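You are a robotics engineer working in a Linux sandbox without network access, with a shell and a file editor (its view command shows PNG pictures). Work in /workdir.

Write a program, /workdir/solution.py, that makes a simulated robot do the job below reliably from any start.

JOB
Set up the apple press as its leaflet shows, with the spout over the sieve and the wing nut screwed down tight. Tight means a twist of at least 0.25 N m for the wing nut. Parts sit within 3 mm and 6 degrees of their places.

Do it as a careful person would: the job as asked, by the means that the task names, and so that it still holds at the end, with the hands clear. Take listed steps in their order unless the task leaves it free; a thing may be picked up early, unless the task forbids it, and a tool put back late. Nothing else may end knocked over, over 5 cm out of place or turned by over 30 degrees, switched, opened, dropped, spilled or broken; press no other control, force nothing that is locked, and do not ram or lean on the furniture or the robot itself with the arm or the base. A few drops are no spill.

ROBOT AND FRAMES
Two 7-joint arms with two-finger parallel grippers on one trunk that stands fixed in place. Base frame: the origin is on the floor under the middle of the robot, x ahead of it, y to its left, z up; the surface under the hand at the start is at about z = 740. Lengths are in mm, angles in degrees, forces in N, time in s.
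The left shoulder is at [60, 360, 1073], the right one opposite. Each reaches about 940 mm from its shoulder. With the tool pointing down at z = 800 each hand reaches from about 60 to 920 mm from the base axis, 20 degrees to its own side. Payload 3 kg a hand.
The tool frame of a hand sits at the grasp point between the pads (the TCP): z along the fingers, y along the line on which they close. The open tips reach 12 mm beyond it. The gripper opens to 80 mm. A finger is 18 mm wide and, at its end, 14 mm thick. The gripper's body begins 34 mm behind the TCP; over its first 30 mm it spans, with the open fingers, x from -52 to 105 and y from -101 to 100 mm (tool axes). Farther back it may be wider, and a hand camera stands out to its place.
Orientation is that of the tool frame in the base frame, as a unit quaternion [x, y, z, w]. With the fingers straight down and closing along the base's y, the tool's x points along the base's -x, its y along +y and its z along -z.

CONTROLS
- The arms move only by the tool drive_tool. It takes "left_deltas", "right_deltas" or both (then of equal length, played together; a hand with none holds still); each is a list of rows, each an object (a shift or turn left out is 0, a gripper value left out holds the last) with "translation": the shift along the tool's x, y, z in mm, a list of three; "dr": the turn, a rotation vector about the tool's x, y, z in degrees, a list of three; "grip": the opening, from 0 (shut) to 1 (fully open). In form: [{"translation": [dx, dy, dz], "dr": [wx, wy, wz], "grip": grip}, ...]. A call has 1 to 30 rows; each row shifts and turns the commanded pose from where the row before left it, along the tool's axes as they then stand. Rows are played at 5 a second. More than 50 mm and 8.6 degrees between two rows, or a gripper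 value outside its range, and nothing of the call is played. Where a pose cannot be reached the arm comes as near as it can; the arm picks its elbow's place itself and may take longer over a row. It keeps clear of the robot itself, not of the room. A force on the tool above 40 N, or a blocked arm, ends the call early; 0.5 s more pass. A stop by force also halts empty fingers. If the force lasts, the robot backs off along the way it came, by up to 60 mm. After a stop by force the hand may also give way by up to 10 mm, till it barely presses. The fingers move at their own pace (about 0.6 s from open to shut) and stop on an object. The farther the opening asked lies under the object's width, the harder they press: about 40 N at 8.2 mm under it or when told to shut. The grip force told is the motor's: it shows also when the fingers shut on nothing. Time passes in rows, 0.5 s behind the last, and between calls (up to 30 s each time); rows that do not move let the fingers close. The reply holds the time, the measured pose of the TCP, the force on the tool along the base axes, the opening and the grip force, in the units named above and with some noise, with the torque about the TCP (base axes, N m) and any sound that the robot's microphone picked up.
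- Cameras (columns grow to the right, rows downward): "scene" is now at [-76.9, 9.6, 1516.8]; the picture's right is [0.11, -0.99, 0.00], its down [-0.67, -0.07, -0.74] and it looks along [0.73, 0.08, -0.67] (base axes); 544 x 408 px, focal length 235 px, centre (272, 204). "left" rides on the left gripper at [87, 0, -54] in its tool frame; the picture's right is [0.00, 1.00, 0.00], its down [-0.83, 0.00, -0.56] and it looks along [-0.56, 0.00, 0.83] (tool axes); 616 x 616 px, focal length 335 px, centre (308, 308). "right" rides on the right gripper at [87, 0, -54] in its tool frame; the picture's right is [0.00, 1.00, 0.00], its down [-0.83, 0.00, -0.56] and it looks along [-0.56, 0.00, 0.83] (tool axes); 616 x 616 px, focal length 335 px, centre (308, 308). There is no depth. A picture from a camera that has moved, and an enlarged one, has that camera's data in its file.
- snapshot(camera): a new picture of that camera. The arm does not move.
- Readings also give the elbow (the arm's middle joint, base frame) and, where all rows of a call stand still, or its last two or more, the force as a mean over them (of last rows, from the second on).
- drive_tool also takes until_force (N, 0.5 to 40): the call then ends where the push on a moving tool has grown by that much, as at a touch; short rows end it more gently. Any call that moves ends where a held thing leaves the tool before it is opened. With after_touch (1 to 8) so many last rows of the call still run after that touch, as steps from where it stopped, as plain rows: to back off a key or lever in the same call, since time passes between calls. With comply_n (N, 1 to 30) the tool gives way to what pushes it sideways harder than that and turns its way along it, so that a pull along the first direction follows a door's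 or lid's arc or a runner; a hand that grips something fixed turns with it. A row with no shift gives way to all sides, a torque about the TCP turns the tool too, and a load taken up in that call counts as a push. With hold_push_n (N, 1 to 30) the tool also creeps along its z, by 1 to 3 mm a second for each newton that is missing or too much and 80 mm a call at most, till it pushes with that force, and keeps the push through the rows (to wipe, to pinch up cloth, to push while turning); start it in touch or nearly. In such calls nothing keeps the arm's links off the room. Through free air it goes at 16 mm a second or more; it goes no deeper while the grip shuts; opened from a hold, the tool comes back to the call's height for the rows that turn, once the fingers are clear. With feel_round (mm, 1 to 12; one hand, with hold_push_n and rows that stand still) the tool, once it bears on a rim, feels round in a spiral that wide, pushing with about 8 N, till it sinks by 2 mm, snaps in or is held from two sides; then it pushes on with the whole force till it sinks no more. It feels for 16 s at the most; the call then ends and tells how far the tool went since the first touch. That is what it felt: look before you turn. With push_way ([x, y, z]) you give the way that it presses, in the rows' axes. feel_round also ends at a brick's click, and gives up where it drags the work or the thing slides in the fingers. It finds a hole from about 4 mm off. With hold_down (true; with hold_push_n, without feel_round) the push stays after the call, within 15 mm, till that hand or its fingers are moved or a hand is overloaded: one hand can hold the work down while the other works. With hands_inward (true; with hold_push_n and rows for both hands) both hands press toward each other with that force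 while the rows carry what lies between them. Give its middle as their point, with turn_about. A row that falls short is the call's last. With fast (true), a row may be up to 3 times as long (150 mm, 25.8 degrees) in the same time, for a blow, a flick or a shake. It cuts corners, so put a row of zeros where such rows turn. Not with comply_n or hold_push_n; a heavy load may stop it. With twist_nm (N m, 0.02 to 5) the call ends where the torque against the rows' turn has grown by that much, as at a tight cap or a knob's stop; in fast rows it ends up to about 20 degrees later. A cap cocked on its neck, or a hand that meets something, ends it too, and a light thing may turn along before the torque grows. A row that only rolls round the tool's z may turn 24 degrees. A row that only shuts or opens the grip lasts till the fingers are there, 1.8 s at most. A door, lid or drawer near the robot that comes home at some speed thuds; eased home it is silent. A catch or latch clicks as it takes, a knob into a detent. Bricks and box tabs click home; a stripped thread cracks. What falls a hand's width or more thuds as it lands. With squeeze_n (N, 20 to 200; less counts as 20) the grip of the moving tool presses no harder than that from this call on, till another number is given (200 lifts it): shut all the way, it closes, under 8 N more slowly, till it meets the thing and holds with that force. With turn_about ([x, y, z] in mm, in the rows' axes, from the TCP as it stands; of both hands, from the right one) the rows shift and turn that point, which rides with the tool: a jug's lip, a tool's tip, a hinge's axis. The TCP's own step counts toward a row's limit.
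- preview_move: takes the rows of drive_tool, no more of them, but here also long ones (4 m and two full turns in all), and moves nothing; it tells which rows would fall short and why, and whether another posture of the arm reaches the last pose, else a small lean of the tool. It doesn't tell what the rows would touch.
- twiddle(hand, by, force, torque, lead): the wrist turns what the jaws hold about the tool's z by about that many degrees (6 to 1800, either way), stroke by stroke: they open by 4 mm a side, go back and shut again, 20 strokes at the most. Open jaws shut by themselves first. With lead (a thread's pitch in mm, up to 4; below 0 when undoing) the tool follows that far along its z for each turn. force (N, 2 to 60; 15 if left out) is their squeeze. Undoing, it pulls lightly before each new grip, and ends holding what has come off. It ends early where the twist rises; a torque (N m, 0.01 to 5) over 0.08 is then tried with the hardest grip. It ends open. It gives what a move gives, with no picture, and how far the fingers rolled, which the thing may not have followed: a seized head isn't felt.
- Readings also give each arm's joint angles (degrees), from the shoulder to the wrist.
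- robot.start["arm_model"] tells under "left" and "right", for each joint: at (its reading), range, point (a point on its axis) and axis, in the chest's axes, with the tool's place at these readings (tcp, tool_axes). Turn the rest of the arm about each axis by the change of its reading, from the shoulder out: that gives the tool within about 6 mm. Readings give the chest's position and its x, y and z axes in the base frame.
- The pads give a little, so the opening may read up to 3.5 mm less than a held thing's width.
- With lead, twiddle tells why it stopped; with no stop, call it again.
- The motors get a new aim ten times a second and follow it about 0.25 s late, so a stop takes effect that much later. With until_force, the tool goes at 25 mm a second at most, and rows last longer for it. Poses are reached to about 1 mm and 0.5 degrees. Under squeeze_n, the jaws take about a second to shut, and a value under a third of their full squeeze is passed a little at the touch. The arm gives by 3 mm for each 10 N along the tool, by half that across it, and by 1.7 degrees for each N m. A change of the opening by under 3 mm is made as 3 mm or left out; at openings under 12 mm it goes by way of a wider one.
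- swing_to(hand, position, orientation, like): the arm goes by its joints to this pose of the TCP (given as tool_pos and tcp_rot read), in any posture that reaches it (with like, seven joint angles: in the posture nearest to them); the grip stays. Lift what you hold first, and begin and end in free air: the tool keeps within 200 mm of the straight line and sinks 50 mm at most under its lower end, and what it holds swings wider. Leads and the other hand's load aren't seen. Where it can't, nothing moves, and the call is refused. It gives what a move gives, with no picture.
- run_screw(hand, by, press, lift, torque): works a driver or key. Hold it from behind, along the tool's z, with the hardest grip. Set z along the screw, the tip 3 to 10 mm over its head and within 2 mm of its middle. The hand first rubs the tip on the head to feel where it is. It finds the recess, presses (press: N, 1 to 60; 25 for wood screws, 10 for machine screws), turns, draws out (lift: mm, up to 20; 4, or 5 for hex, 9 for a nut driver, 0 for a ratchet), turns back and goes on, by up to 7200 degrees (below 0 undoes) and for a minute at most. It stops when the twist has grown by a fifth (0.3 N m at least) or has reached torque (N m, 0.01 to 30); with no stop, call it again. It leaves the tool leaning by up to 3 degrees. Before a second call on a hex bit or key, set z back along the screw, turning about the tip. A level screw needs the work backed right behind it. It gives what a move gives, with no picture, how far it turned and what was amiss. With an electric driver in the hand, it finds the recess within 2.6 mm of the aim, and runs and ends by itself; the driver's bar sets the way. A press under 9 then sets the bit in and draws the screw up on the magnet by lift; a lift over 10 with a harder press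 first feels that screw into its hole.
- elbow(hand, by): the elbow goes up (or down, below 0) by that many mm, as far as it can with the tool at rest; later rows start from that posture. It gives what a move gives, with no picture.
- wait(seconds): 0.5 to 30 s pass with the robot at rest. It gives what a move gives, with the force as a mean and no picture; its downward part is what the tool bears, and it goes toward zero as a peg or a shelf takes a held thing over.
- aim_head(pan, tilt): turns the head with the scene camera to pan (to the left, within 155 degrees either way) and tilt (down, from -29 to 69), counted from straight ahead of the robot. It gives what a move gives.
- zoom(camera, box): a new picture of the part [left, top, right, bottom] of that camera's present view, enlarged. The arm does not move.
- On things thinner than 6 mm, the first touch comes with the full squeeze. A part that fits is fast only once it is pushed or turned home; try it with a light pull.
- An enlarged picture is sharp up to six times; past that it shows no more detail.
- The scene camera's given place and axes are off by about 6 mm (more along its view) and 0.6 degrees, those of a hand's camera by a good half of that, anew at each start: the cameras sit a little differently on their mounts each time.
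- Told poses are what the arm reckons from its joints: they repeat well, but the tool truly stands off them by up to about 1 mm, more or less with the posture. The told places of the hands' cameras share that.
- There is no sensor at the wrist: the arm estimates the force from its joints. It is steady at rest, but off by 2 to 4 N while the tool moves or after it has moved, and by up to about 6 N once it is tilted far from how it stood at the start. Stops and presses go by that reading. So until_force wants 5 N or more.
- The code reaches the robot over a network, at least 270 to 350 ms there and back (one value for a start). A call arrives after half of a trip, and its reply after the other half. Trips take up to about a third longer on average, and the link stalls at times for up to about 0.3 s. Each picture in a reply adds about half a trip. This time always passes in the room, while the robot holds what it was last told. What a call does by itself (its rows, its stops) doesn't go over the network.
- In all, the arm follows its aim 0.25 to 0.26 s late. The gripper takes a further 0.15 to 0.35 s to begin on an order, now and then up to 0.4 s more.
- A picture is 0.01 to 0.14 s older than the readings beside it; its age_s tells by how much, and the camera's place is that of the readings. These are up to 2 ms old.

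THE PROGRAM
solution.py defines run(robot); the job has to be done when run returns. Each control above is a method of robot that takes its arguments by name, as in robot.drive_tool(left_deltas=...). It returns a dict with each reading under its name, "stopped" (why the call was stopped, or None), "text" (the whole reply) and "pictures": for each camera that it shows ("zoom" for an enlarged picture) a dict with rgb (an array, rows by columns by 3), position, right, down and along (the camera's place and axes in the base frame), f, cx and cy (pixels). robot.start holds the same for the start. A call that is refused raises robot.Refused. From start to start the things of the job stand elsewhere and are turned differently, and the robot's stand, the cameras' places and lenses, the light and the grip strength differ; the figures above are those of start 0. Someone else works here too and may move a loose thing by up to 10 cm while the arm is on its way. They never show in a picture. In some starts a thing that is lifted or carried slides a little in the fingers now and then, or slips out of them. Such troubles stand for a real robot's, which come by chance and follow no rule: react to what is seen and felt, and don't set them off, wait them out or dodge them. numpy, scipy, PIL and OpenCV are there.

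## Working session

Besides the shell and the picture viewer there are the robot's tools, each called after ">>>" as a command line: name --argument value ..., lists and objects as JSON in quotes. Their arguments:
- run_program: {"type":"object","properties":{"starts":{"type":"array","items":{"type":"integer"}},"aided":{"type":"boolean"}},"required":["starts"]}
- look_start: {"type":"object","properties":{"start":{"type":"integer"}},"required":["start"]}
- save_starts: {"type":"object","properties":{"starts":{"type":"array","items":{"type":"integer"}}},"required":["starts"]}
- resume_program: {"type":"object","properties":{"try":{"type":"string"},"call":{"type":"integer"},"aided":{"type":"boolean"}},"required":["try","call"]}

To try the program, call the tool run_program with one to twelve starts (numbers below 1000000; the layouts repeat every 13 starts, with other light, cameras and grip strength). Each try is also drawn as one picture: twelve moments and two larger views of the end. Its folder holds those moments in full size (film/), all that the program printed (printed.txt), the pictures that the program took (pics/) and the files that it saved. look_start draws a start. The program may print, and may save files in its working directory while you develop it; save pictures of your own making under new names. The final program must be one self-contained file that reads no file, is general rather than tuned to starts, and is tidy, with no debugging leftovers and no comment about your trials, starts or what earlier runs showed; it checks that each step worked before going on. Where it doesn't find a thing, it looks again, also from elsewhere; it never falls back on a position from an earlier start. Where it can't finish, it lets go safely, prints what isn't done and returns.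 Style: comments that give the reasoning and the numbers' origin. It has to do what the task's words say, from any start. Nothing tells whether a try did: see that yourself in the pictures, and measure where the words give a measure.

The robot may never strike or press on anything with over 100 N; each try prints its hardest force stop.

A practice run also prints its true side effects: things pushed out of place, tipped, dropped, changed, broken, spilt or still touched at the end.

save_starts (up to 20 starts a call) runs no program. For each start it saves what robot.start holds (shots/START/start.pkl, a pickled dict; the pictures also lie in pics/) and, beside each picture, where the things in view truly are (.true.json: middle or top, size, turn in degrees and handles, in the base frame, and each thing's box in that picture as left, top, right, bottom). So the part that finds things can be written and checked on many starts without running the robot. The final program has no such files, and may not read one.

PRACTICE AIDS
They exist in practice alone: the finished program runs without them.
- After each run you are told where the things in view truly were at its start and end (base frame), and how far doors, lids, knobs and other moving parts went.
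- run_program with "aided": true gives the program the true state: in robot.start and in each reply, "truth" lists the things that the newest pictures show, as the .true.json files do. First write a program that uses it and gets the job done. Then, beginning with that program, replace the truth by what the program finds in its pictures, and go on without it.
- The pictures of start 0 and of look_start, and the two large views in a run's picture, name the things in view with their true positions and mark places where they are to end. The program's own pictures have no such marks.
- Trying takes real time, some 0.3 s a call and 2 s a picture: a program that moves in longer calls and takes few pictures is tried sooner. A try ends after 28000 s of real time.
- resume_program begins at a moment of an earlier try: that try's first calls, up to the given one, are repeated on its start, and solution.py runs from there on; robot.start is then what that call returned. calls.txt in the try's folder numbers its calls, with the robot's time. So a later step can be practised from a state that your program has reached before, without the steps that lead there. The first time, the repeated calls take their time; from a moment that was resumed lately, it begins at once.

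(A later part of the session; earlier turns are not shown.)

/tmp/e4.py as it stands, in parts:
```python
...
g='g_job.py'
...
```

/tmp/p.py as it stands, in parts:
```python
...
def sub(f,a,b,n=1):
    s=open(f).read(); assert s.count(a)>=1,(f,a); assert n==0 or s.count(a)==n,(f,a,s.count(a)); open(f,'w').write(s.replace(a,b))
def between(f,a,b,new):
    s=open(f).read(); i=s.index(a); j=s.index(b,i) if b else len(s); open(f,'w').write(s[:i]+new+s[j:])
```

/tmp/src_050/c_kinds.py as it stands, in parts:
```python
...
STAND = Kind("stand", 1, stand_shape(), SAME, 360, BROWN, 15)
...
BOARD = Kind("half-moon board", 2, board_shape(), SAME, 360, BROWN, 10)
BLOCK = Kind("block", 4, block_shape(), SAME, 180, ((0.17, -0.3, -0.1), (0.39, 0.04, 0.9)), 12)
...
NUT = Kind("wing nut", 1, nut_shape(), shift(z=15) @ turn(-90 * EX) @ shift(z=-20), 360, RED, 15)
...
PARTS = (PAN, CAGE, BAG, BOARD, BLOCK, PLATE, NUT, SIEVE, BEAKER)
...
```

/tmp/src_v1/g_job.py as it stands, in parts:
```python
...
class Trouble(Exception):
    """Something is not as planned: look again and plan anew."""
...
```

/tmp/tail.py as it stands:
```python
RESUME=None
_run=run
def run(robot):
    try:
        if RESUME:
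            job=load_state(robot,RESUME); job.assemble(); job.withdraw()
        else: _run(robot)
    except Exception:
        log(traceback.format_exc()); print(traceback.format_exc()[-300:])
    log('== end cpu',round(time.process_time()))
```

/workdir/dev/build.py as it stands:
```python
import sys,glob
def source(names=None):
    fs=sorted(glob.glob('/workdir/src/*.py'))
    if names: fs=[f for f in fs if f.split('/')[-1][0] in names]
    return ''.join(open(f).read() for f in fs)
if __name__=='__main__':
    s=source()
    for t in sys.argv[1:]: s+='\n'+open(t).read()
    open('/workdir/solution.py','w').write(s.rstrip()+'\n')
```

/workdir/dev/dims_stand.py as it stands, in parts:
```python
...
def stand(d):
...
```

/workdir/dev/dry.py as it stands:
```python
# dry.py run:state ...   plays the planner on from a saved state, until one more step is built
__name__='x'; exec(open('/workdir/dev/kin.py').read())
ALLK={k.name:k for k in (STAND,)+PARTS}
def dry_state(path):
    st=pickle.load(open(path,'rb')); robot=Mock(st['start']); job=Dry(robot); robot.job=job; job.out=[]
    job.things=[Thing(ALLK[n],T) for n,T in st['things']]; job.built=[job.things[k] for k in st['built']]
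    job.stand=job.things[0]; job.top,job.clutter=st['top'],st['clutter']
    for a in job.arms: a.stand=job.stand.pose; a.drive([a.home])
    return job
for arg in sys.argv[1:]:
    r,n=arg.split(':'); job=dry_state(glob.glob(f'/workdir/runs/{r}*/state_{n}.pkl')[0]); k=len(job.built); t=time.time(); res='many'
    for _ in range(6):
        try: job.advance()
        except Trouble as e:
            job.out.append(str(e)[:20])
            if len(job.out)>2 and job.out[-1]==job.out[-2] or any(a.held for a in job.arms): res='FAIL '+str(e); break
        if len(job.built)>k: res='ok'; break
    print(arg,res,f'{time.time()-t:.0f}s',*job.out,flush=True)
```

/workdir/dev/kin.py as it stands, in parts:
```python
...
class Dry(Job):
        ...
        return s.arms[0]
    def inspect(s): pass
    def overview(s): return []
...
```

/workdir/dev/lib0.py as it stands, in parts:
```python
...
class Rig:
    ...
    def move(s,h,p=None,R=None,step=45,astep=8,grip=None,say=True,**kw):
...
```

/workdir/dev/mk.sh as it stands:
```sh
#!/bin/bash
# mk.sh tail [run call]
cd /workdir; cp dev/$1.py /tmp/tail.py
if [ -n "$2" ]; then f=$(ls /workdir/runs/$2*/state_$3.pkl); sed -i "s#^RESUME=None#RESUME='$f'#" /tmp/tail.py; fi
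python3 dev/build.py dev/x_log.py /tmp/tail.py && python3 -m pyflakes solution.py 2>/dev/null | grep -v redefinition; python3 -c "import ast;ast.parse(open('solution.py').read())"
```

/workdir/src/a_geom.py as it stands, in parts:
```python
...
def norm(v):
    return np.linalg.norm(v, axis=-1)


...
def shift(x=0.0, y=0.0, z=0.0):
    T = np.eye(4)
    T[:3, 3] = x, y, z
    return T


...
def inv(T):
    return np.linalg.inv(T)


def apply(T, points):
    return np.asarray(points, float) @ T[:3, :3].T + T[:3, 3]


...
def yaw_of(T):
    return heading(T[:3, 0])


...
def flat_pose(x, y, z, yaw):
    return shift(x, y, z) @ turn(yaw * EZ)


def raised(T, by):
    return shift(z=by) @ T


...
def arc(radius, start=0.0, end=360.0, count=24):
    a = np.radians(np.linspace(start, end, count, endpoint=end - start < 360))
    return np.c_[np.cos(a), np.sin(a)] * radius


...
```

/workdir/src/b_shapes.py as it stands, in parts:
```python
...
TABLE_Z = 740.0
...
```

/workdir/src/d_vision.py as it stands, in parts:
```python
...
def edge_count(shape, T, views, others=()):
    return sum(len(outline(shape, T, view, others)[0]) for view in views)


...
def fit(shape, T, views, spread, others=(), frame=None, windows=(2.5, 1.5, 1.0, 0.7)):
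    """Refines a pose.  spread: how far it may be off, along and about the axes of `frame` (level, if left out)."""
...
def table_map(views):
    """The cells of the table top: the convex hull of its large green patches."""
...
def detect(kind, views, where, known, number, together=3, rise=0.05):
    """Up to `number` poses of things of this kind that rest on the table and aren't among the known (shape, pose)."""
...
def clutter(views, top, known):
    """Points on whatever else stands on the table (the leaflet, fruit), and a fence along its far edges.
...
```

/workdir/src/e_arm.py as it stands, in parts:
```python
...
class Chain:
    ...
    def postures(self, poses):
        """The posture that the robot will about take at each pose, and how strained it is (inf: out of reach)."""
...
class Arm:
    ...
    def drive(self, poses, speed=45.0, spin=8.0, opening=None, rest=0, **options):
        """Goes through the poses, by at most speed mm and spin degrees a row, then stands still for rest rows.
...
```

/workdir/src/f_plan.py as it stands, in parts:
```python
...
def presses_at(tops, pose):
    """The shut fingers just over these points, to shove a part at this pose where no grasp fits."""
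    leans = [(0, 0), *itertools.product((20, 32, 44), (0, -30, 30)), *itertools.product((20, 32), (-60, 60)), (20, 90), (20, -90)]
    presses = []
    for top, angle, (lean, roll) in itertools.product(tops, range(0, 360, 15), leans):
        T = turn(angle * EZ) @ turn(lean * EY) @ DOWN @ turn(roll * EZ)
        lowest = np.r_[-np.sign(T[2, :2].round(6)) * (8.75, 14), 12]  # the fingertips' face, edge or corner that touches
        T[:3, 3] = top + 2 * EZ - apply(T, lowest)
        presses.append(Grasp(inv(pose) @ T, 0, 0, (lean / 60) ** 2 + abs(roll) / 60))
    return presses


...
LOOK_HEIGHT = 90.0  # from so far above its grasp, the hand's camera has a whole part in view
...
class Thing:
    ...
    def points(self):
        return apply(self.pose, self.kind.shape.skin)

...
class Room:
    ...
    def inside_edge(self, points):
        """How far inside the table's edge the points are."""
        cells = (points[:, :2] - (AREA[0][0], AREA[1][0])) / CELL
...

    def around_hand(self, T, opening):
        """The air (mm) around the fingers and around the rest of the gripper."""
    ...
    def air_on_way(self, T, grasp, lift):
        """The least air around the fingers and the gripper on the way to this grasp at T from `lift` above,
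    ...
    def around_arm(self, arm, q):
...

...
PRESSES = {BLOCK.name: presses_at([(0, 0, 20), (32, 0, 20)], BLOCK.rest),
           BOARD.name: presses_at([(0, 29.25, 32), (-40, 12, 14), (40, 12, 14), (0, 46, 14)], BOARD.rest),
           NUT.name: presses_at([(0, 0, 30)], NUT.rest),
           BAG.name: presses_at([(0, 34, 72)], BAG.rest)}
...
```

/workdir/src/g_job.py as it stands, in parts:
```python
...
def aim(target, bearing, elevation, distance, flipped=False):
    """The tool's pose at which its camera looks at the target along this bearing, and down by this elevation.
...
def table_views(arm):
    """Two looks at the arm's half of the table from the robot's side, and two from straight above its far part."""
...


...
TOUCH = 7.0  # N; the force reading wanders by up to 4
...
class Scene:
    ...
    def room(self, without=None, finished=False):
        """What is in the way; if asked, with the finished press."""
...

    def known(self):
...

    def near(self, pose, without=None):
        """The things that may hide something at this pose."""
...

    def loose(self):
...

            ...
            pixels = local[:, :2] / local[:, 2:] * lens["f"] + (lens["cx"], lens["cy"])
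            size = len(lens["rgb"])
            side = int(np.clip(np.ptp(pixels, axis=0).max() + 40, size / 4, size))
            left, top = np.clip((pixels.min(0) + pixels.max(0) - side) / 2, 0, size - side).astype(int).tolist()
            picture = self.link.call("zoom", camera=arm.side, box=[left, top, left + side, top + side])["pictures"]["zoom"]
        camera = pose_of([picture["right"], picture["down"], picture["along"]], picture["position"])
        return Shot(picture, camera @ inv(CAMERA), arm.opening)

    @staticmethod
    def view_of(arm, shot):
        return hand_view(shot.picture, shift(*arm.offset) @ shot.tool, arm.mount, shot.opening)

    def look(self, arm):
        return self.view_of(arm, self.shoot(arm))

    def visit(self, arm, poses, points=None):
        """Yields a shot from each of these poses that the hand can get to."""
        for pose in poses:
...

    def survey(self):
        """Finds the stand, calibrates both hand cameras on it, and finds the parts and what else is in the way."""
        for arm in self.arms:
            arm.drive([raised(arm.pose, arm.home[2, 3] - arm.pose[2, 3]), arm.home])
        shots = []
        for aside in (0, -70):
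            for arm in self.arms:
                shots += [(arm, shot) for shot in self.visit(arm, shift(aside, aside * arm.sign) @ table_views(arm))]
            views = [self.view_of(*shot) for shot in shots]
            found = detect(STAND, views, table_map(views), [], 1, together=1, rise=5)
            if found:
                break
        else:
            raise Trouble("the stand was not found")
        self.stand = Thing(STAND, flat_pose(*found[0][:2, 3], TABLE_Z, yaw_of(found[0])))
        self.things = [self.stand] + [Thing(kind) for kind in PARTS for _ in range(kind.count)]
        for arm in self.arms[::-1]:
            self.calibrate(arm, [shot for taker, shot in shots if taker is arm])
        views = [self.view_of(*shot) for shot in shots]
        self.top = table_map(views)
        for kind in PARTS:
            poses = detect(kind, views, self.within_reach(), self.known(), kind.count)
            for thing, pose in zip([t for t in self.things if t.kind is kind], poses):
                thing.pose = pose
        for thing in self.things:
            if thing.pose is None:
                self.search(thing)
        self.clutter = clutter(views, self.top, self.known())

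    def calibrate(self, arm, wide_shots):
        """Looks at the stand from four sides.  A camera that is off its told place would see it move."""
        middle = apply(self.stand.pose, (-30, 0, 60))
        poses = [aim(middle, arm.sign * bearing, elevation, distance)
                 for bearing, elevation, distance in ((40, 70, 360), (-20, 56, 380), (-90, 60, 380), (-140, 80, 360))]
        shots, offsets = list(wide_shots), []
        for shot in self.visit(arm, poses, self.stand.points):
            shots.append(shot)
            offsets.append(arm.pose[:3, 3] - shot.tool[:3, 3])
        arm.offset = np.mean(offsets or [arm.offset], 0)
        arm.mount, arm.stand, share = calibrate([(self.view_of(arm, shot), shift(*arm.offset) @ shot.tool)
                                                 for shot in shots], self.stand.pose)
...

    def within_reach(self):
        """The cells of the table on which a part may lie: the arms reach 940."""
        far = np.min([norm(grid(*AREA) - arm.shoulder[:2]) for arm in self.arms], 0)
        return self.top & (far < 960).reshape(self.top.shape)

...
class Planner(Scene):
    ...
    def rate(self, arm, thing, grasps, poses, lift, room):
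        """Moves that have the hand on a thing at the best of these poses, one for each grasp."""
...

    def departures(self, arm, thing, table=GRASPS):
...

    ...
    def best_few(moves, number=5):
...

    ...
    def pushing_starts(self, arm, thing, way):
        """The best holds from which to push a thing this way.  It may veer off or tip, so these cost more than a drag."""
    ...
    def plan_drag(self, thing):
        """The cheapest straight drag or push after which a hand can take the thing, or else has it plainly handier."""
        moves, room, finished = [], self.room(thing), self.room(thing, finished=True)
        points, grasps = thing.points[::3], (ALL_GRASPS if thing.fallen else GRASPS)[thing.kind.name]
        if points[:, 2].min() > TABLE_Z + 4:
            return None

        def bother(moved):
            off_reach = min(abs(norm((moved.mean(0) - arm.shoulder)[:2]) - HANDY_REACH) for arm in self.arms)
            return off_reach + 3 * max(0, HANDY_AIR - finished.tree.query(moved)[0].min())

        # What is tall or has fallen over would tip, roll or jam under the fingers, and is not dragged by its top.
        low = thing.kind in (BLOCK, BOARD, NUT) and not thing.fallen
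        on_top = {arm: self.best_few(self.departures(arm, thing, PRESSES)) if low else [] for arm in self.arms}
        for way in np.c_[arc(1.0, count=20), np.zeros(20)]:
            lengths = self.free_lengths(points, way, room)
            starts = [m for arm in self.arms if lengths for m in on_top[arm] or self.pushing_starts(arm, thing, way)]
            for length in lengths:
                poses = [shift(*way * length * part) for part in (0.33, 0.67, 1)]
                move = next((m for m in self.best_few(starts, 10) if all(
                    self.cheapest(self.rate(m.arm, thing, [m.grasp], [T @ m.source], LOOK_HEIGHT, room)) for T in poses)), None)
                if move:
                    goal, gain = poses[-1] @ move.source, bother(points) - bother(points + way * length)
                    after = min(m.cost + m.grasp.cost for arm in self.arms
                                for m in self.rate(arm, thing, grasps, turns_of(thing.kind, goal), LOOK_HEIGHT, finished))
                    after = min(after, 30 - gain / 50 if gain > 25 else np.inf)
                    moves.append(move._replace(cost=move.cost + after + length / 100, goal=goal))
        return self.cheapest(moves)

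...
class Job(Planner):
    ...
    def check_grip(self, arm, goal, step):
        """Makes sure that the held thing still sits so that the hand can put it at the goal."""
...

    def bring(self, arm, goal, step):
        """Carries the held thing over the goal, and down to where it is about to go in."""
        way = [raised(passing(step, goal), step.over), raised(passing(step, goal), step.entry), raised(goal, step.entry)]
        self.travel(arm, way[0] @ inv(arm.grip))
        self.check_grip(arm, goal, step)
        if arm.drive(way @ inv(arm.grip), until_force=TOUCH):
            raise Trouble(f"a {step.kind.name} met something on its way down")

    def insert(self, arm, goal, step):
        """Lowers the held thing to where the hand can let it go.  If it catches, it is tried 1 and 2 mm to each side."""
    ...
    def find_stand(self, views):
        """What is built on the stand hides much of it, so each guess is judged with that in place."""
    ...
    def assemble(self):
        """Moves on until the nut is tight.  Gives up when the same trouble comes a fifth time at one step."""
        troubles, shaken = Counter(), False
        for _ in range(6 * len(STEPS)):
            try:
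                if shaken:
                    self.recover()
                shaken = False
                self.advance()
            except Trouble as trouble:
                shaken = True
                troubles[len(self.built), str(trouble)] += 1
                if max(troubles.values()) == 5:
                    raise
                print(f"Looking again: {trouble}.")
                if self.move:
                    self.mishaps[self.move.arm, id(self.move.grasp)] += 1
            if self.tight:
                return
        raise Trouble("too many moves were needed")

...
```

```bash
cd /workdir/src; cat > /tmp/ed3.py <<'EOF'
import sys; sys.path.insert(0,'/workdir/dev')
from p import *
f='g_job.py'
between(f,'    def survey(self):','    def within_reach(self):','''    def survey(self):
        """Finds the stand, calibrates both hand cameras on it, and finds the parts and what else is in the way."""
        for arm in self.arms:
            arm.drive([raised(arm.pose, arm.home[2, 3] - arm.pose[2, 3]), arm.home])
        # A good calibration finds four fifths of the edges.  With fewer, the stand may have been moved meanwhile.
        for aside, enough in ((0, 0.75), (-25, 0.7), (-50, 0.6), (-75, 0.5)):
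            shots = [(arm, shot) for arm in self.arms for shot in self.visit(arm, shift(aside, aside * arm.sign) @ table_views(arm))]
            views = [self.view_of(*shot) for shot in shots]
            found = detect(STAND, views, table_map(views), [], 1, together=1, rise=5)
            if found:
                self.stand = Thing(STAND, flat_pose(*found[0][:2, 3], TABLE_Z, yaw_of(found[0])))
                self.things = [self.stand] + [Thing(kind) for kind in PARTS for _ in range(kind.count)]
                if all(self.calibrate(arm, [shot for taker, shot in shots if taker is arm], enough) for arm in self.arms[::-1]):
                    break
        else:
            raise Trouble("the stand was not found, or not seen well enough to calibrate the cameras on it")
        views = [self.view_of(*shot) for shot in shots]
        self.top = table_map(views)
        for kind in PARTS:
            poses = detect(kind, views, self.within_reach(), self.known(), kind.count)
            for thing, pose in zip([t for t in self.things if t.kind is kind], poses):
                thing.pose = pose
        self.clutter = clutter(views, self.top, self.known())

    def calibrate(self, arm, wide_shots, enough):
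        """Looks at the stand from four sides.  A camera that is off its told place would see it move.
        Returns whether enough of the stand's edges were found."""
        middle = apply(self.stand.pose, (-30, 0, 60))
        poses = [aim(middle, arm.sign * bearing, elevation, distance)
                 for bearing, elevation, distance in ((40, 70, 360), (-20, 56, 380), (-90, 60, 380), (-140, 80, 360))]
        shots, offsets = list(wide_shots), []
        for shot in self.visit(arm, poses, self.stand.points):
            shots.append(shot)
            offsets.append(arm.pose[:3, 3] - shot.tool[:3, 3])
        arm.offset = np.mean(offsets or [arm.offset], 0)
        mount, arm.stand, share = calibrate([(self.view_of(arm, shot), shift(*arm.offset) @ shot.tool)
                                             for shot in shots], self.stand.pose)
        if share > enough:
            arm.mount, self.stand.pose = mount, arm.stand
        return share > enough

''')
sub(f,'''        troubles, shaken = Counter(), False
''','''        troubles, shaken = Counter(), any(thing.pose is None for thing in self.things)
''')
sub(f,'''        self.check_grip(arm, goal, step)
        if arm.drive(way @ inv(arm.grip), until_force=TOUCH):
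''','''        self.check_grip(arm, goal, step)
        self.check_stand(arm)
        if arm.drive(way @ inv(arm.grip), until_force=TOUCH):
''')
sub(f,'''    def bring(self, arm, goal, step):''','''    def check_stand(self, arm):
        """Makes sure that the stand is still under the hand, if any of it shows past the parts."""
        views, others = [self.look(arm)], self.near(arm.stand, self.stand)
        if (edge_count(STAND.shape, arm.stand, views, others) > 10
                and fit(STAND.shape, arm.stand, views, (2, 2, 1, 0.5, 0.5, 2), others)[1] < 0.35):
            self.find_stand(views)
            raise Trouble("the stand was not where it had been")

    def bring(self, arm, goal, step):''')
sub(f,'''    @staticmethod
    def free_lengths(''','''    def dragging_starts(self, arm, thing):
        """The best holds from which to drag a thing by its top.  What is tall or has fallen over may tip, roll or jam under
        the fingers.  It is dragged so as a last resort, by its near end, as when its far side is out of reach."""
        if thing.kind in (BLOCK, BOARD, NUT) and not thing.fallen:
            return self.best_few(self.departures(arm, thing, PRESSES))
        far = norm((thing.points - arm.shoulder)[:, :2])
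        end = thing.points[far < far.min() + 25]
        top = end[end[:, 2] > end[:, 2].max() - 2]
        presses = presses_at([top[norm(top - top.mean(0)).argmin()]], thing.pose)
        return [m._replace(cost=m.cost + 12)
                for m in self.best_few(self.rate(arm, thing, presses, [thing.pose], LOOK_HEIGHT, self.room()))]

    @staticmethod
    def free_lengths(''')
sub(f,'''        # What is tall or has fallen over would tip, roll or jam under the fingers, and is not dragged by its top.
        low = thing.kind in (BLOCK, BOARD, NUT) and not thing.fallen
        on_top = {arm: self.best_few(self.departures(arm, thing, PRESSES)) if low else [] for arm in self.arms}
''','''        drags = [m for arm in self.arms for m in self.dragging_starts(arm, thing)]
''')
sub(f,'''            starts = [m for arm in self.arms if lengths for m in on_top[arm] or self.pushing_starts(arm, thing, way)]
''','''            starts = drags + [m for arm in self.arms if lengths for m in self.pushing_starts(arm, thing, way)]
''')
sub(f,'self.best_few(starts, 10) if all(','self.best_few(starts, 20) if all(')
EOF
python3 /tmp/ed3.py;  awk 'length>130{print FILENAME": "FNR}' *.py; cd ../dev; OMP_NUM_THREADS=1 timeout 500 python3 dry.py 065_start121:407 062_start110:292
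```

```text
g_job.py: 150
065_start121:407 FAIL no hand can get at a half-moon board 27s no hand can get at a no hand can get at a no hand can get at aTraceback (most recent call last):
  File "/workdir/dev/dry.py", line 13, in <module>
    try: job.advance()
         ~~~~~~~~~~~^^
  File "src", line 2175, in advance
  File "src", line 2005, in put
  File "src", line 1981, in bring
  File "src", line 1971, in check_stand
  File "src", line 472, in edge_count
  File "src", line 472, in <genexpr>
  File "src", line 452, in outline
AttributeError: 'NoneType' object has no attribute 'eye'
```

```bash
cd /workdir/dev; sed -i 's/^    def inspect(s): pass/    def inspect(s): pass\n    def check_stand(s,a): pass/' kin.py; cat > t_far.py <<'EOF'
import sys; sys.argv=sys.argv[:1]
exec(open('/workdir/dev/dry.py').read())
job=dry_state('/workdir/runs/065_start121/state_407.pkl')
t=[t for t in job.loose() if t.kind is BOARD][0]; arm=job.arms[1]
print(job.dragging_starts(arm,t))
far = norm((t.points - arm.shoulder)[:, :2]); end = t.points[far < far.min() + 25]; top = end[end[:, 2] > end[:, 2].max() - 2]; p=top[norm(top - top.mean(0)).argmin()]; print(p, norm((p-arm.shoulder)[:2]), t.points[:,2].min(), t.points[:,2].max())
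P=presses_at([p],t.pose); tools=np.array([t.pose@g.pose for g in P])
q,s=arm.chain.postures(tools); q2,s2=arm.chain.postures(raised(tools,90)); room=job.room()
for i in np.where(np.isfinite(s))[0][:30]:
    print(tools[i,:3,3],tools[i,:3,2],q[i].round(),s[i].round(1),s2[i].round(1),room.around_arm(arm,q[i:i+1]).round(),room.air_on_way(tools[i],P[i],90), room.around_hand(tools[i],0))
for w in np.c_[arc(1.0, count=20), np.zeros(20)]: print(job.free_lengths(t.points[::3],w,job.room(t)),end='')
print(job.room().inside_edge(t.points).min())
EOF
OMP_NUM_THREADS=1 python3 t_far.py
```

```text
[]
[ 943.22 -368.78  772.39] 883.3588188612683 739.9167273736623 772.6416965418539
[ 941.45 -367.75  789.1 ] [ 0.6  -0.35 -0.72] [   7.   80.  -15.   43.  -30.   24. -117.] 1.4 0.3 [52.] None (np.float64(1.9999999999997167), np.float64(0.0))
[ 941.2  -376.56  793.14] [ 0.6  -0.35 -0.72] [   7.   79.  -15.   45.  -29.   23. -148.] 1.3 0.3 [57.] None (np.float64(1.9999999999999267), np.float64(0.0))
[ 948.95 -363.14  793.14] [ 0.6  -0.35 -0.72] [  6.  85. -13.  35. -28.  28. -90.] 2.2 0.5 [44.] None (np.float64(1.9999999999999285), np.float64(0.0))
[ 941.25 -368.25  789.1 ] [ 0.67 -0.18 -0.72] [   5.   78.  -12.   50.  -18.   11. -142.] 0.9 0.2 [44.] None (np.float64(2.000000000000069), np.float64(0.9839753878155477))
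[ 943.29 -376.82  793.14] [ 0.67 -0.18 -0.72] [   4.   78.  -11.   49.  -18.   11. -173.] 1.0 0.3 [49.] None (np.float64(1.9999999999999902), np.float64(0.0))
[ 947.3  -361.85  793.14] [ 0.67 -0.18 -0.72] [   4.   80.  -11.   46.  -18.   13. -112.] 1.2 0.2 [34.] None (np.float64(2.000000000000127), np.float64(0.0))
[ 944.28 -368.78  789.2 ] [ 0.53 -0.   -0.85] [  -1.   83.    2.   36.   -2.   29. -180.] 2.2 0.7 [21.] None (np.float64(1.9571406737054318), np.float64(0.0))
[ 941.18 -368.78  789.1 ] [ 0.69 -0.   -0.72] [  -2.   78.    2.   52.   -4.    6. -179.] 1.0 0.3 [35.] None (np.float64(1.9571406737053831), np.float64(0.0))
[ 945.37 -361.03  793.14] [ 0.69 -0.   -0.72] [  -1.   79.    2.   50.   -4.    8. -148.] 0.9 0.1 [22.] None (np.float64(2.0000000000000924), np.float64(0.0))
[ 943.29 -360.73  793.14] [ 0.67  0.18 -0.72] [  -8.   79.   16.   50.   10.   11. -184.] 1.3 0.4 [9.] None (np.float64(1.9999999999998979), np.float64(0.0))
[ 948.95 -374.41  793.14] [ 0.6   0.35 -0.72] [-8. 86. 17. 33. 23. 29. 91.] 2.7 0.8 [11.] None (np.float64(1.9999999999999645), np.float64(0.0))
[][][][50, 100][50, 100, 150][50, 100][50, 100][50, 100, 150][50, 100, 150][50, 100, 150][50, 100, 150][150][][][][][][][][]98.83919910225559
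```

View /workdir/runs/065_start121/film.png

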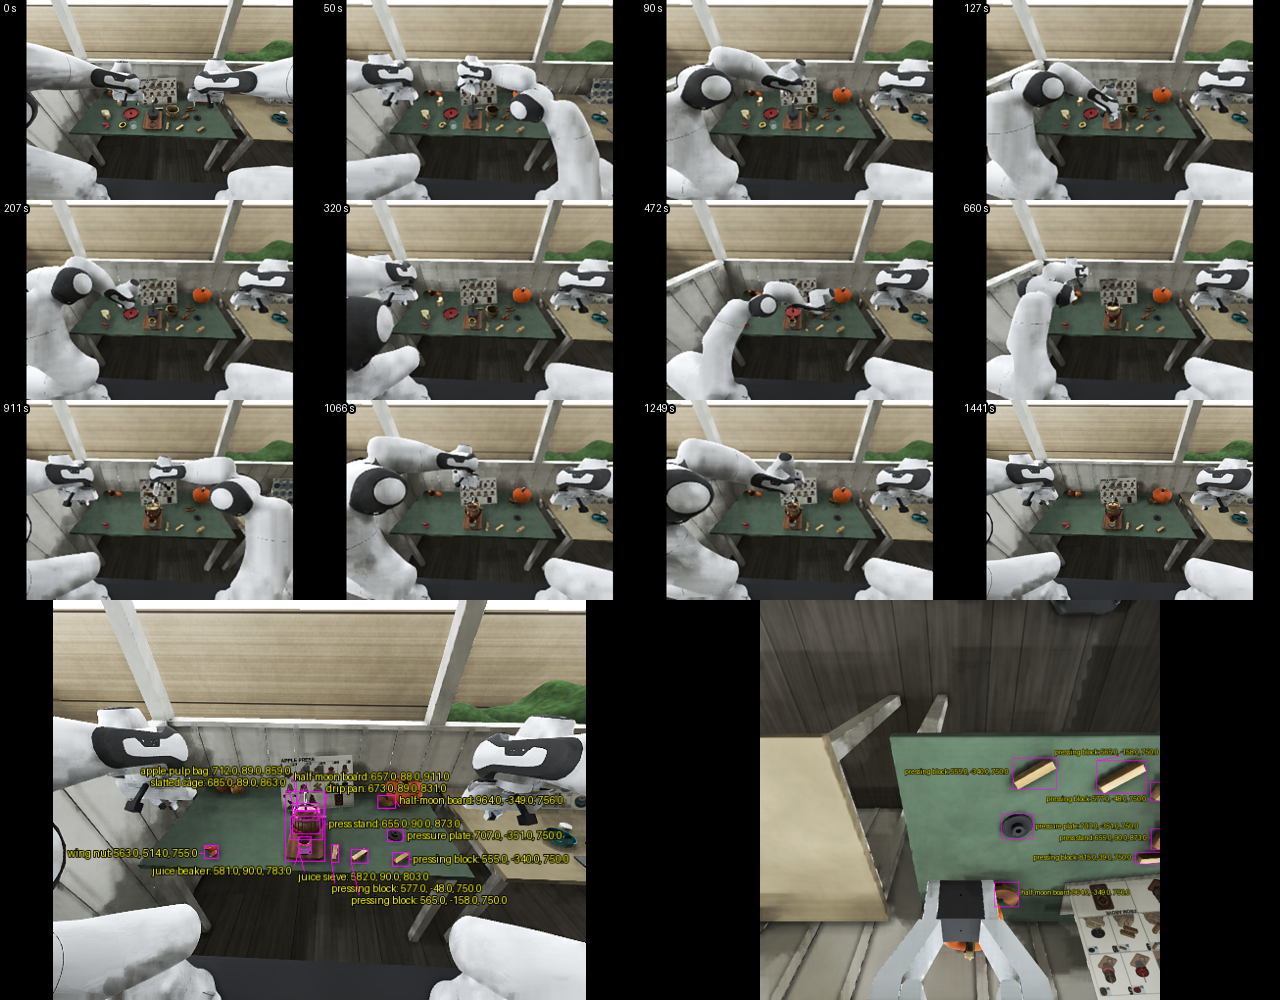

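```bash
cd /workdir/src; cat > /tmp/ed4.py <<'EOF'
import sys; sys.path.insert(0,'/workdir/dev')
from p import *
sub('f_plan.py','''    leans = [(0, 0), *itertools.product((20, 32, 44), (0, -30, 30)), *itertools.product((20, 32), (-60, 60)), (20, 90), (20, -90)]
''','''    leans = [(0, 0), *itertools.product((20, 32, 44), (0, -30, 30, -60, 60, 180)), (20, 90), (20, -90), (32, 150), (32, -150)]
''')
sub('g_job.py','''            shots = [(arm, shot) for arm in self.arms for shot in self.visit(arm, shift(aside, aside * arm.sign) @ table_views(arm))]
''','''            shots = [(arm, shot) for arm in self.arms
                     for shot in self.visit(arm, shift(aside, aside * arm.sign) @ table_views(arm))]
''')
EOF
python3 /tmp/ed4.py;  awk 'length>130{print FILENAME": "FNR}' *.py; cd ../dev; export OMP_NUM_THREADS=1; timeout 500 python3 dry.py 065_start121:407 & timeout 500 python3 dry.py 062_start110:292; wait
```

```text
065_start121:407 ok 10s drag-board@7:r16.1/3.5 ->180 aside-board@7:r11.6/1.0 ->1
062_start110:292 ok 120s aside-block@5:l0.0/0.0(61s) drag-bag@5:l8.3/1.0(49s) ->90 aside-bag@5:r1.4/1.0
```

```bash
cd /workdir; grep -n "calibrate\|wrap_method" dev/x_log.py | cut -c1-160; bash dev/mk.sh x_one 065_start121 407
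```

```text
50:def wrap_method(name,before=None):
66:wrap_method('advance',lambda s,*a: save_state(s))
67:wrap_method('take',lm('take')); wrap_method('drag',lm('drag'))
68:wrap_method('insert',lambda s,arm,goal,*a: log('== put',goal[:3,3],round(yaw_of(goal),1)))
69:wrap_method('survey'); wrap_method('search',lambda s,t,*a: log('== search',t.kind.name))
70:_calibrate=calibrate
71:def calibrate(*a):
72:    r=_calibrate(*a); log('calib',difference(r[0],CAMERA),r[1][:3,3],yaw_of(r[1]),r[2]); return r
86:wrap_method('screw',lambda s: (save_state(s),log('== screw')))
87:wrap_method('recover',lambda s: (save_state(s),log('== recover'))); wrap_method('inspect',lambda s: log('== inspect')); wrap_method('lay_down',lambda s,*a: l
116:wrap_method('true_up',lambda s,*a: log('== true_up'))
126:wrap_method('follow_stand',lambda s,p: log('!! follow_stand',difference(p@s.stand.pose,s.stand.pose)))
```

>>> resume_program --try "065_start121" --call 407 --aided true

```text
start 121: the program ran to its end; ended at 1736 s after 239 calls; force stops 0; side effects: none; picture: runs/066_start121/film.png
truly, at the start (base frame, mm): press stand middle [655.0, 90.0, 873.0], turned -90.0 degrees; juice beaker middle [564.0, 260.0, 765.0], turned 38.0 degrees; juice sieve middle [564.0, 358.0, 753.0], turned 175.0 degrees; drip pan middle [723.0, 329.0, 751.0], turned -94.0 degrees; slatted cage middle [742.0, -98.0, 780.0], turned -96.0 degrees; apple pulp bag middle [682.0, 553.0, 776.0], turned -127.0 degrees; half-moon board middle [703.0, -240.0, 756.0], turned 134.0 degrees; apple pulp bag middle [895.0, 483.0, 776.0], turned -177.0 degrees; half-moon board middle [828.0, -296.0, 756.0], turned -77.0 degrees; pressing block middle [577.0, -48.0, 750.0], turned -8.0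 degrees; pressing block middle [815.0, 39.0, 750.0], turned -83.0 degrees; pressing block middle [565.0, -158.0, 750.0], turned -51.0 degrees; pressing block middle [555.0, -340.0, 750.0], turned 125.0 degrees; pressure plate middle [707.0, -351.0, 750.0], turned -90.0 degrees; wing nut middle [563.0, 514.0, 755.0], turned -130.0 degrees
truly, at the end (base frame, mm): press stand middle [655.0, 90.0, 873.0], turned -90.0 degrees; juice beaker middle [581.0, 90.0, 783.0], turned 59.0 degrees; juice sieve middle [582.0, 90.0, 803.0], turned 176.0 degrees; drip pan middle [673.0, 89.0, 831.0], turned -90.0 degrees; slatted cage middle [685.0, 89.0, 863.0], turned -56.0 degrees; apple pulp bag middle [659.0, 90.0, 859.0], turned 90.0 degrees; half-moon board middle [657.0, 88.0, 911.0], turned 90.0 degrees; apple pulp bag middle [712.0, 89.0, 859.0], turned -90.0 degrees; half-moon board middle [984.0, -344.0, 756.0], turned -143.0 degrees; pressing block middle [577.0, -48.0, 750.0], turned -8.0 degrees; pressing block middle [815.0, 39.0, 750.0], turned -83.0 degrees; pressing block middle [565.0, -158.0, 750.0], turned -51.0 degrees; pressing block middle [555.0, -340.0, 750.0], turned 125.0 degrees; pressure plate middle [700.0, -358.0, 750.0], turned -83.0 degrees; wing nut middle [563.0, 514.0, 755.0], turned -130.0 degrees
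Looking again: no hand can get at a half-moon board.
Looking again: no hand can get at a half-moon board.
Looking again: no hand can get at a half-moon board.
Looking again: no hand can get at a half-moon board.
               ~^^^^^^^^^^^^^
  File "solution.py", line 2167, in advance
    move, final = self.plan(step)
                  ~~~~~~~~~^^^^^^
  File "solution.py", line 1879, in plan
    raise Trouble(f"no hand can get at a {step.kind.name}")
<run_path>.Trouble: no hand can get at a half-moon board
```

```bash
cd /workdir; sed -n 1,60p runs/066_start121/log.txt | cut -c1-210; ls runs/066_start121/fits | head -20
```

```text
STATE 407
== drag half-moon board right gNone cost=16.1 from [ 983.13 -368.95  772.26] yaw -135 to [ 902.22 -310.18  772.26] yaw -135 cpu=7
 408 t=1095 drive l n=30  p=[428.6, 488.8, 1110.7] F=[0.3, -0.4, 0.1] M=[0.07, -0.1, -0.03] o=22.6 g=0.0 q7=-29.2 q=[-43.0, -31.6, 20.7]  
     err [-1.4 -1.2  0.7  0.   0.1  0.2]
 409 t=1097 swing l n=0 {'hand': 'left', 'position': [428.6, 488.8, 1110.7], 'orientation': [-0.002, 1.0, 0.0, -0.001], 'like': [-22.353041502872667, -29.44038116546423, 2.732360473181404, 141.95006270322688, 1
 410 t=1101 drive r n=18  p=[942.1, -368.4, 879.7] F=[1.9, 1.5, -2.7] M=[-0.3, -0.01, -0.26] o=0.0 g=20.8 q7=59.7 q=[8.4, 66.4, -14.3]  
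     err [ 0.7 -0.6  0.6  0.1  0.1  0.1]
 411 snapshot right 
     fit board share=0.93 d=[ 0.3   0.59 -0.    0.   -0.   -0.12] at=[ 983.43 -368.37  772.25] yaw=-134.9 tilt=179.6
 412 t=1106 drive r n=3 {'until_force': 7.0} p=[941.2, -367.1, 792.1] F=[2.3, 0.4, -2.5] M=[-0.17, 0.1, -0.09] o=0.0 g=20.4 q7=62.7 q=[7.8, 79.6, -16.2]  
     err [-0.6 -0.  -1.   0.1  0.  -0.4]
 413 t=1108 drive r n=1 {'until_force': 7.0} p=[942.0, -367.0, 787.4] F=[1.8, 1.7, -1.6] M=[-0.27, 0.05, -0.24] o=0.0 g=20.7 q7=62.3 q=[7.5, 81.1, -16.2] STOP stopped in row 1 (right hand): the force on the too
 414 t=1111 drive r n=13 {'hold_push_n': 6, 'push_way': [0.6934679197122637, -0.00181635600577712, 0.7204852151021601]} p=[862.4, -309.6, 769.6] F=[6.5, -1.8, 6.5] M=[0.08, 0.86, -0.07] o=0.0 g=19.9 q7=81.1 q=[
     err [  1.3  -1.4 -17.8   0.3   0.6   0.3]
 415 t=1113 drive r n=6  p=[859.9, -307.9, 855.4] F=[3.3, 1.5, -2.8] M=[-0.28, 0.05, -0.21] o=0.0 g=20.0 q7=76.8 q=[25.6, 54.8, -28.2]  
     err [-2.5  1.7 -4.2 -0.5 -0.5 -0. ]
 416 snapshot right 
     fit board share=0.09 d=[-2.34 -0.47 -0.   -0.    0.   -0.86] at=[ 902.72 -302.31  772.25] yaw=-162.6 tilt=179.6
== search half-moon board
 417 t=1118 drive r n=11  p=[800.9, -286.0, 1033.2] F=[0.6, -0.2, -1.9] M=[0.04, 0.21, 0.04] o=0.0 g=20.8 q7=4.0 q=[-2.1, 47.4, 14.7]  
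     err [-0.6 -0.  -0.9  0.2 -0.2 -0.1]
 418 snapshot right 
 419 t=1125 drive r n=27  p=[853.5, -280.6, 1047.8] F=[0.5, -0.3, -1.4] M=[-0.05, -0.12, -0.07] o=0.0 g=20.6 q7=-156.4 q=[-25.5, 39.0, 38.9]  
     err [ 0.1  0.2  0.7 -0.3  0.2 -0.1]
 420 t=1127 elbow r n=0 {'hand': 'right', 'by': 19.396318643402537} p=[853.5, -280.0, 1046.8] F=[1.9, 1.2, -0.1] M=[-0.12, 0.07, -0.1] o=0.0 g=20.4 q7=-167.0 q=[-11.1, 33.8, 20.0]  
 421 snapshot right 
 422 t=1132 drive r n=23  p=[783.4, -372.9, 1009.2] F=[1.0, -1.1, -1.0] M=[0.08, 0.12, 0.04] o=0.0 g=20.2 q7=-45.6 q=[0.4, 31.9, -2.8]  
     err [-0.2 -0.8  0.3 -0.2 -0.3  0.2]
 423 snapshot right 
 424 t=1136 drive r n=12  p=[768.0, -204.3, 1009.8] F=[-0.6, 0.8, -1.5] M=[-0.13, 0.0, 0.03] o=0.0 g=20.3 q7=39.8 q=[24.9, 33.2, -15.1]  
     err [ 1.1  0.7  0.9  0.2  0.  -0.5]
 425 snapshot right 
!! fallen half-moon board 0 (array([ 943.41, -334.52,  771.04]), 47) 0.63 7s
!! find_at half-moon board (array([ 943.41, -334.52,  771.04]), 47)
 426 t=1152 drive r n=30  p=[902.8, -335.1, 1047.0] F=[1.8, -0.3, -1.1] M=[-0.08, 0.15, -0.02] o=0.0 g=20.3 q7=-170.0 q=[-12.0, 43.2, 19.1]  
 427 t=1153 drive r n=1  p=[902.8, -335.5, 1047.0] F=[1.2, 0.7, -1.8] M=[-0.16, 0.04, -0.09] o=0.0 g=20.6 q7=-169.9 q=[-11.9, 43.1, 19.0]  
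     err [ 0.8  0.2 -0.1 -0.1  0.2  0.2]
 428 t=1155 wait r n=0 {'seconds': 0.5} p=[902.8, -335.5, 1046.9] F=[1.2, 0.7, -1.8] M=[-0.15, 0.05, -0.09] o=0.0 g=20.5 q7=-169.9 q=[-11.9, 43.1, 19.0]  
 429 zoom right [238, 210, 410, 382]
 430 t=1161 drive r n=23  p=[825.1, -422.0, 1008.7] F=[-0.6, 0.0, -1.0] M=[0.01, -0.03, -0.23] o=0.0 g=20.6 q7=-44.9 q=[-3.4, 42.2, -3.3]  
     err [-0.9 -0.1 -0.2 -0.1 -0.1  0.2]
 431 t=1162 wait r n=0 {'seconds': 0.5} p=[825.1, -422.0, 1008.7] F=[-0.6, 0.2, -0.8] M=[0.0, -0.04, -0.24] o=0.0 g=19.9 q7=-44.9 q=[-3.4, 42.2, -3.2]  
 432 zoom right [214, 238, 371, 395]
 433 t=1166 drive r n=12  p=[821.1, -253.9, 1008.9] F=[0.7, 0.2, -0.7] M=[-0.11, 0.08, 0.02] o=0.0 g=20.1 q7=38.6 q=[18.3, 43.5, -15.0]  
     err [-0.   0.2  0.   0.1  0.   0.1]
 434 t=1167 wait r n=0 {'seconds': 0.5} p=[821.2, -254.0, 1008.8] F=[0.7, 0.2, -0.7] M=[-0.12, 0.09, 0.02] o=0.0 g=20.2 q7=38.6 q=[18.3, 43.6, -15.0]  
 435 zoom right [217, 222, 397, 402]
 436 t=1170 drive r n=8  p=[777.0, -339.2, 995.9] F=[1.0, 1.0, -0.1] M=[-0.08, 0.18, -0.11] o=0.0 g=20.1 q7=-3.8 q=[11.3, 28.5, -11.3]  
     err [ 0.2  0.2  0.7 -0.1 -0.2 -0.2]
 437 t=1171 wait r n=0 {'seconds': 0.5} p=[777.0, -339.3, 995.8] F=[1.0, 1.0, 0.0] M=[-0.09, 0.17, -0.11] o=0.0 g=20.6 q7=-3.8 q=[11.3, 28.5, -11.3]  
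 438 zoom right [208, 232, 380, 404]
!! confirm half-moon board (array([ 954.31, -342.14,  758.5 ]), 133, array([ 0.01, -0.73, -0.68])) truth ([954.0, -341.0, 758.0], 133)
STATE 438
== drag half-moon board right gNone cost=14.9 from [ 959.88 -345.72  789.15] yaw -125 to [ 859.88 -345.72  789.15] yaw -125 cpu=28
 439 t=1184 drive r n=9  p=[931.5, -380.3, 895.3] F=[2.6, -0.4, -1.2] M=[-0.08, 0.12, 0.0] o=0.0 g=20.4 q7=41.3 q=[21.1, 66.3, -34.3]  
     err [-0.4  0.4 -0.4  0.1  0.1  0.2]
 440 snapshot right 
     fit board share=0.90 d=[ 0.65  0.71  0.02  0.   -0.   -0.47] at=[ 960.53 -345.01  789.18] yaw=-125.8 tilt=132.9
 441 t=1189 drive r n=3 {'until_force': 7.0} p=[932.6, -380.2, 809.8] F=[2.2, 0.5, -1.1] M=[0.01, 0.11, -0.09] o=0.0 g=20.7 q7=46.8 q=[19.0, 77.9, -35.2]  
     err [ 0.3 -0.4  0.   0.1  0.1 -0.4]
0411_board.jpg
0411_board.pkl
0411_truth.pkl
0416_board.jpg
0416_board.pkl
0416_truth.pkl
0418_truth.pkl
0421_truth.pkl
0423_truth.pkl
0425_truth.pkl
0429_truth.pkl
0432_truth.pkl
0435_truth.pkl
0438_truth.pkl
0440_board.jpg
0440_board.pkl
0440_truth.pkl
0445_board.jpg
0445_board.pkl
0445_truth.pkl
```

```bash
cd /workdir; grep -n "== drag\|!! confirm\|== take\|TROUBLE\|hold_push\|STOP" runs/066_start121/log.txt | cut -c1-230 | head -30
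```

```text
2:== drag half-moon board right gNone cost=16.1 from [ 983.13 -368.95  772.26] yaw -135 to [ 902.22 -310.18  772.26] yaw -135 cpu=7
12: 413 t=1108 drive r n=1 {'until_force': 7.0} p=[942.0, -367.0, 787.4] F=[1.8, 1.7, -1.6] M=[-0.27, 0.05, -0.24] o=0.0 g=20.7 q7=62.3 q=[7.5, 81.1, -16.2] STOP stopped in row 1 (right hand): the force on the tool changed by as m
13: 414 t=1111 drive r n=13 {'hold_push_n': 6, 'push_way': [0.6934679197122637, -0.00181635600577712, 0.7204852151021601]} p=[862.4, -309.6, 769.6] F=[6.5, -1.8, 6.5] M=[0.08, 0.86, -0.07] o=0.0 g=19.9 q7=81.1 q=[24.0, 66.3, -28.4
52:!! confirm half-moon board (array([ 954.31, -342.14,  758.5 ]), 133, array([ 0.01, -0.73, -0.68])) truth ([954.0, -341.0, 758.0], 133)
54:== drag half-moon board right gNone cost=14.9 from [ 959.88 -345.72  789.15] yaw -125 to [ 859.88 -345.72  789.15] yaw -125 cpu=28
61: 442 t=1190 drive r n=1 {'until_force': 7.0} p=[933.6, -380.3, 802.4] F=[2.1, 1.1, -1.5] M=[-0.12, 0.0, -0.08] o=0.0 g=20.5 q7=47.5 q=[18.8, 79.3, -35.6] STOP stopped in row 1 (right hand): the force on the tool changed by as m
62: 443 t=1194 drive r n=13 {'hold_push_n': 6, 'push_way': [0.6990603677431304, -9.010858083990936e-05, 0.7150626504938452]} p=[834.2, -379.8, 770.1] F=[5.6, 1.3, 4.1] M=[0.11, 0.4, -0.36] o=0.0 g=20.5 q7=48.1 q=[30.5, 67.5, -36.8
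99:!! confirm half-moon board (array([ 968.66, -331.5 ,  758.62]), 133, array([ 0.01, -0.73, -0.68])) truth ([968.0, -331.0, 758.0], 133)
101:== drag half-moon board right gNone cost=15.8 from [ 974.35 -335.02  789.26] yaw -123 to [ 874.35 -335.02  789.26] yaw -123 cpu=46
108: 469 t=1259 drive r n=1 {'until_force': 7.0} p=[948.5, -370.0, 802.6] F=[1.7, 1.5, -1.9] M=[-0.32, 0.03, -0.22] o=0.0 g=20.4 q7=43.2 q=[17.7, 86.9, -41.8] STOP stopped in row 1 (right hand): the force on the tool changed by as
109: 470 t=1262 drive r n=13 {'hold_push_n': 6, 'push_way': [0.6952547417624673, -0.003995165849322274, 0.7187523097052565]} p=[850.2, -369.3, 770.3] F=[4.3, 0.4, 0.7] M=[-0.1, 0.33, -0.21] o=0.0 g=20.6 q7=37.6 q=[31.8, 70.9, -37.
145:!! confirm half-moon board (array([ 984.25, -345.12,  756.49]), 180, array([ 0.01, -0.  , -1.  ])) truth ([984.0, -344.0, 756.0], 180)
147:TROUBLE advance no hand can get at a half-moon board
213:!! confirm pressure plate (array([ 699.54, -358.62,  750.01]), 0, array([-0., -0.,  1.])) truth ([700.0, -358.0, 750.0], 0)
238:TROUBLE advance no hand can get at a half-moon board
293:TROUBLE advance no hand can get at a half-moon board
348:TROUBLE advance no hand can get at a half-moon board
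403:TROUBLE advance no hand can get at a half-moon board
```

```bash
cd /workdir; python3 - <<'EOF'
from PIL import Image
ims=[Image.open(f'/workdir/runs/066_start121/fits/{n}_board.jpg').resize((460,460)) for n in ('0411','0440','0445')]
W=Image.new('RGB',(1380,460))
for k,i in enumerate(ims): W.paste(i,(460*k,0))
W.save('/tmp/m.png')
EOF
```

```text
(no output)
```

View /tmp/m.png

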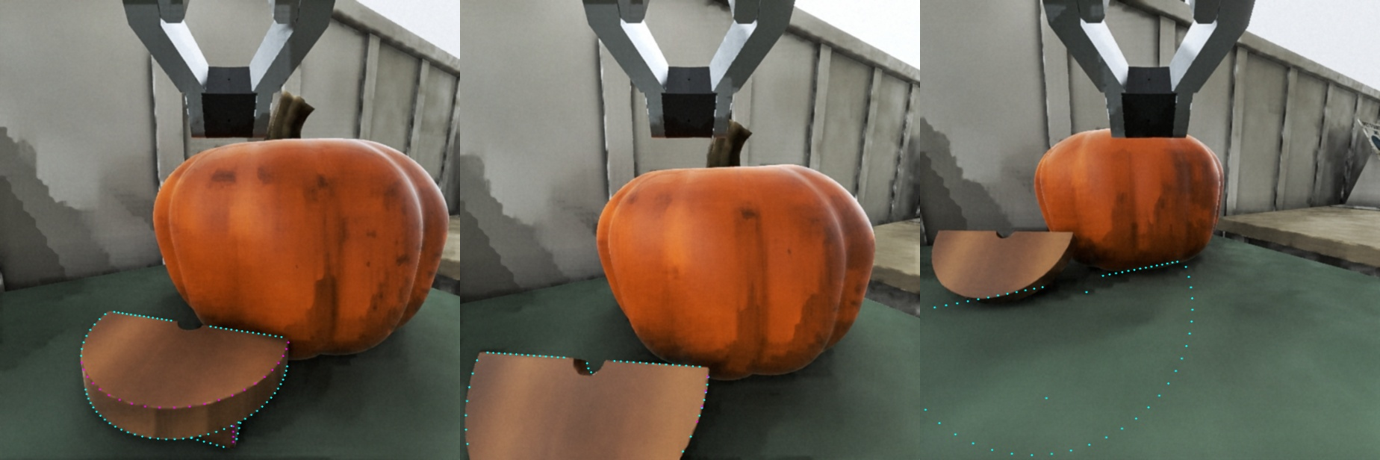

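```bash
cd /workdir/src; cat > /tmp/ed5.py <<'EOF'
import sys; sys.path.insert(0,'/workdir/dev')
from p import *
between('g_job.py','    def dragging_starts(','        return [m._replace(cost=m.cost + 12)','''    def dragging_starts(self, arm, thing):
        """The best holds from which to drag a thing by its top.  What is tall or has fallen over may tip, roll or jam under
        the fingers.  It is dragged so as a last resort, over the near end of its foot, as when its far side is out of reach."""
        if thing.kind in (BLOCK, BOARD, NUT) and not thing.fallen:
            return self.best_few(self.departures(arm, thing, PRESSES))
        points, z = thing.points, thing.points[:, 2]
        foot, top = points[z < z.min() + 1.5], points[z > z.max() - 1.5]
        far = norm((foot - arm.shoulder)[:, :2])
        presses = presses_at([top[norm((top - foot[far < far.min() + 22].mean(0))[:, :2]).argmin()]], thing.pose)
''')
EOF
python3 /tmp/ed5.py;  awk 'length>130{print FILENAME": "FNR}' *.py; cd ../dev; export OMP_NUM_THREADS=1; timeout 500 python3 dry.py 065_start121:407; cd ..; bash dev/mk.sh x_one 065_start121 407
```

```text
065_start121:407 ok 10s drag-board@7:r16.9/1.5 ->180 aside-board@7:r11.6/1.0 ->1
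```

>>> resume_program --try "065_start121" --call 407 --aided true

```text
start 121: the program ran to its end; ended at 1538 s after 165 calls; force stops 0; side effects: none; picture: runs/067_start121/film.png
truly, at the start (base frame, mm): press stand middle [655.0, 90.0, 873.0], turned -90.0 degrees; juice beaker middle [564.0, 260.0, 765.0], turned 38.0 degrees; juice sieve middle [564.0, 358.0, 753.0], turned 175.0 degrees; drip pan middle [723.0, 329.0, 751.0], turned -94.0 degrees; slatted cage middle [742.0, -98.0, 780.0], turned -96.0 degrees; apple pulp bag middle [682.0, 553.0, 776.0], turned -127.0 degrees; half-moon board middle [703.0, -240.0, 756.0], turned 134.0 degrees; apple pulp bag middle [895.0, 483.0, 776.0], turned -177.0 degrees; half-moon board middle [828.0, -296.0, 756.0], turned -77.0 degrees; pressing block middle [577.0, -48.0, 750.0], turned -8.0 degrees; pressing block middle [815.0, 39.0, 750.0], turned -83.0 degrees; pressing block middle [565.0, -158.0, 750.0], turned -51.0 degrees; pressing block middle [555.0, -340.0, 750.0], turned 125.0 degrees; pressure plate middle [707.0, -351.0, 750.0], turned -90.0 degrees; wing nut middle [563.0, 514.0, 755.0], turned -130.0 degrees
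truly, at the end (base frame, mm): press stand middle [655.0, 90.0, 873.0], turned -90.0 degrees; juice beaker middle [581.0, 90.0, 783.0], turned 59.0 degrees; juice sieve middle [582.0, 90.0, 803.0], turned 176.0 degrees; drip pan middle [673.0, 89.0, 831.0], turned -90.0 degrees; slatted cage middle [685.0, 89.0, 863.0], turned -56.0 degrees; apple pulp bag middle [659.0, 90.0, 859.0], turned 90.0 degrees; half-moon board middle [657.0, 88.0, 911.0], turned 90.0 degrees; apple pulp bag middle [712.0, 89.0, 859.0], turned -90.0 degrees; half-moon board middle [957.0, -343.0, 758.0], turned -127.0 degrees; pressing block middle [577.0, -48.0, 750.0], turned -8.0 degrees; pressing block middle [815.0, 39.0, 750.0], turned -83.0 degrees; pressing block middle [565.0, -158.0, 750.0], turned -51.0 degrees; pressing block middle [555.0, -340.0, 750.0], turned 125.0 degrees; pressure plate middle [707.0, -351.0, 750.0], turned -90.0 degrees; wing nut middle [563.0, 514.0, 755.0], turned -130.0 degrees
Looking again: no hand can get at a half-moon board.
Looking again: no hand can get at a half-moon board.
Looking again: no hand can get at a half-moon board.
Looking again: no hand can get at a half-moon board.
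               ~^^^^^^^^^^^^^
  File "solution.py", line 2167, in advance
    move, final = self.plan(step)
                  ~~~~~~~~~^^^^^^
  File "solution.py", line 1879, in plan
    raise Trouble(f"no hand can get at a {step.kind.name}")
<run_path>.Trouble: no hand can get at a half-moon board
```

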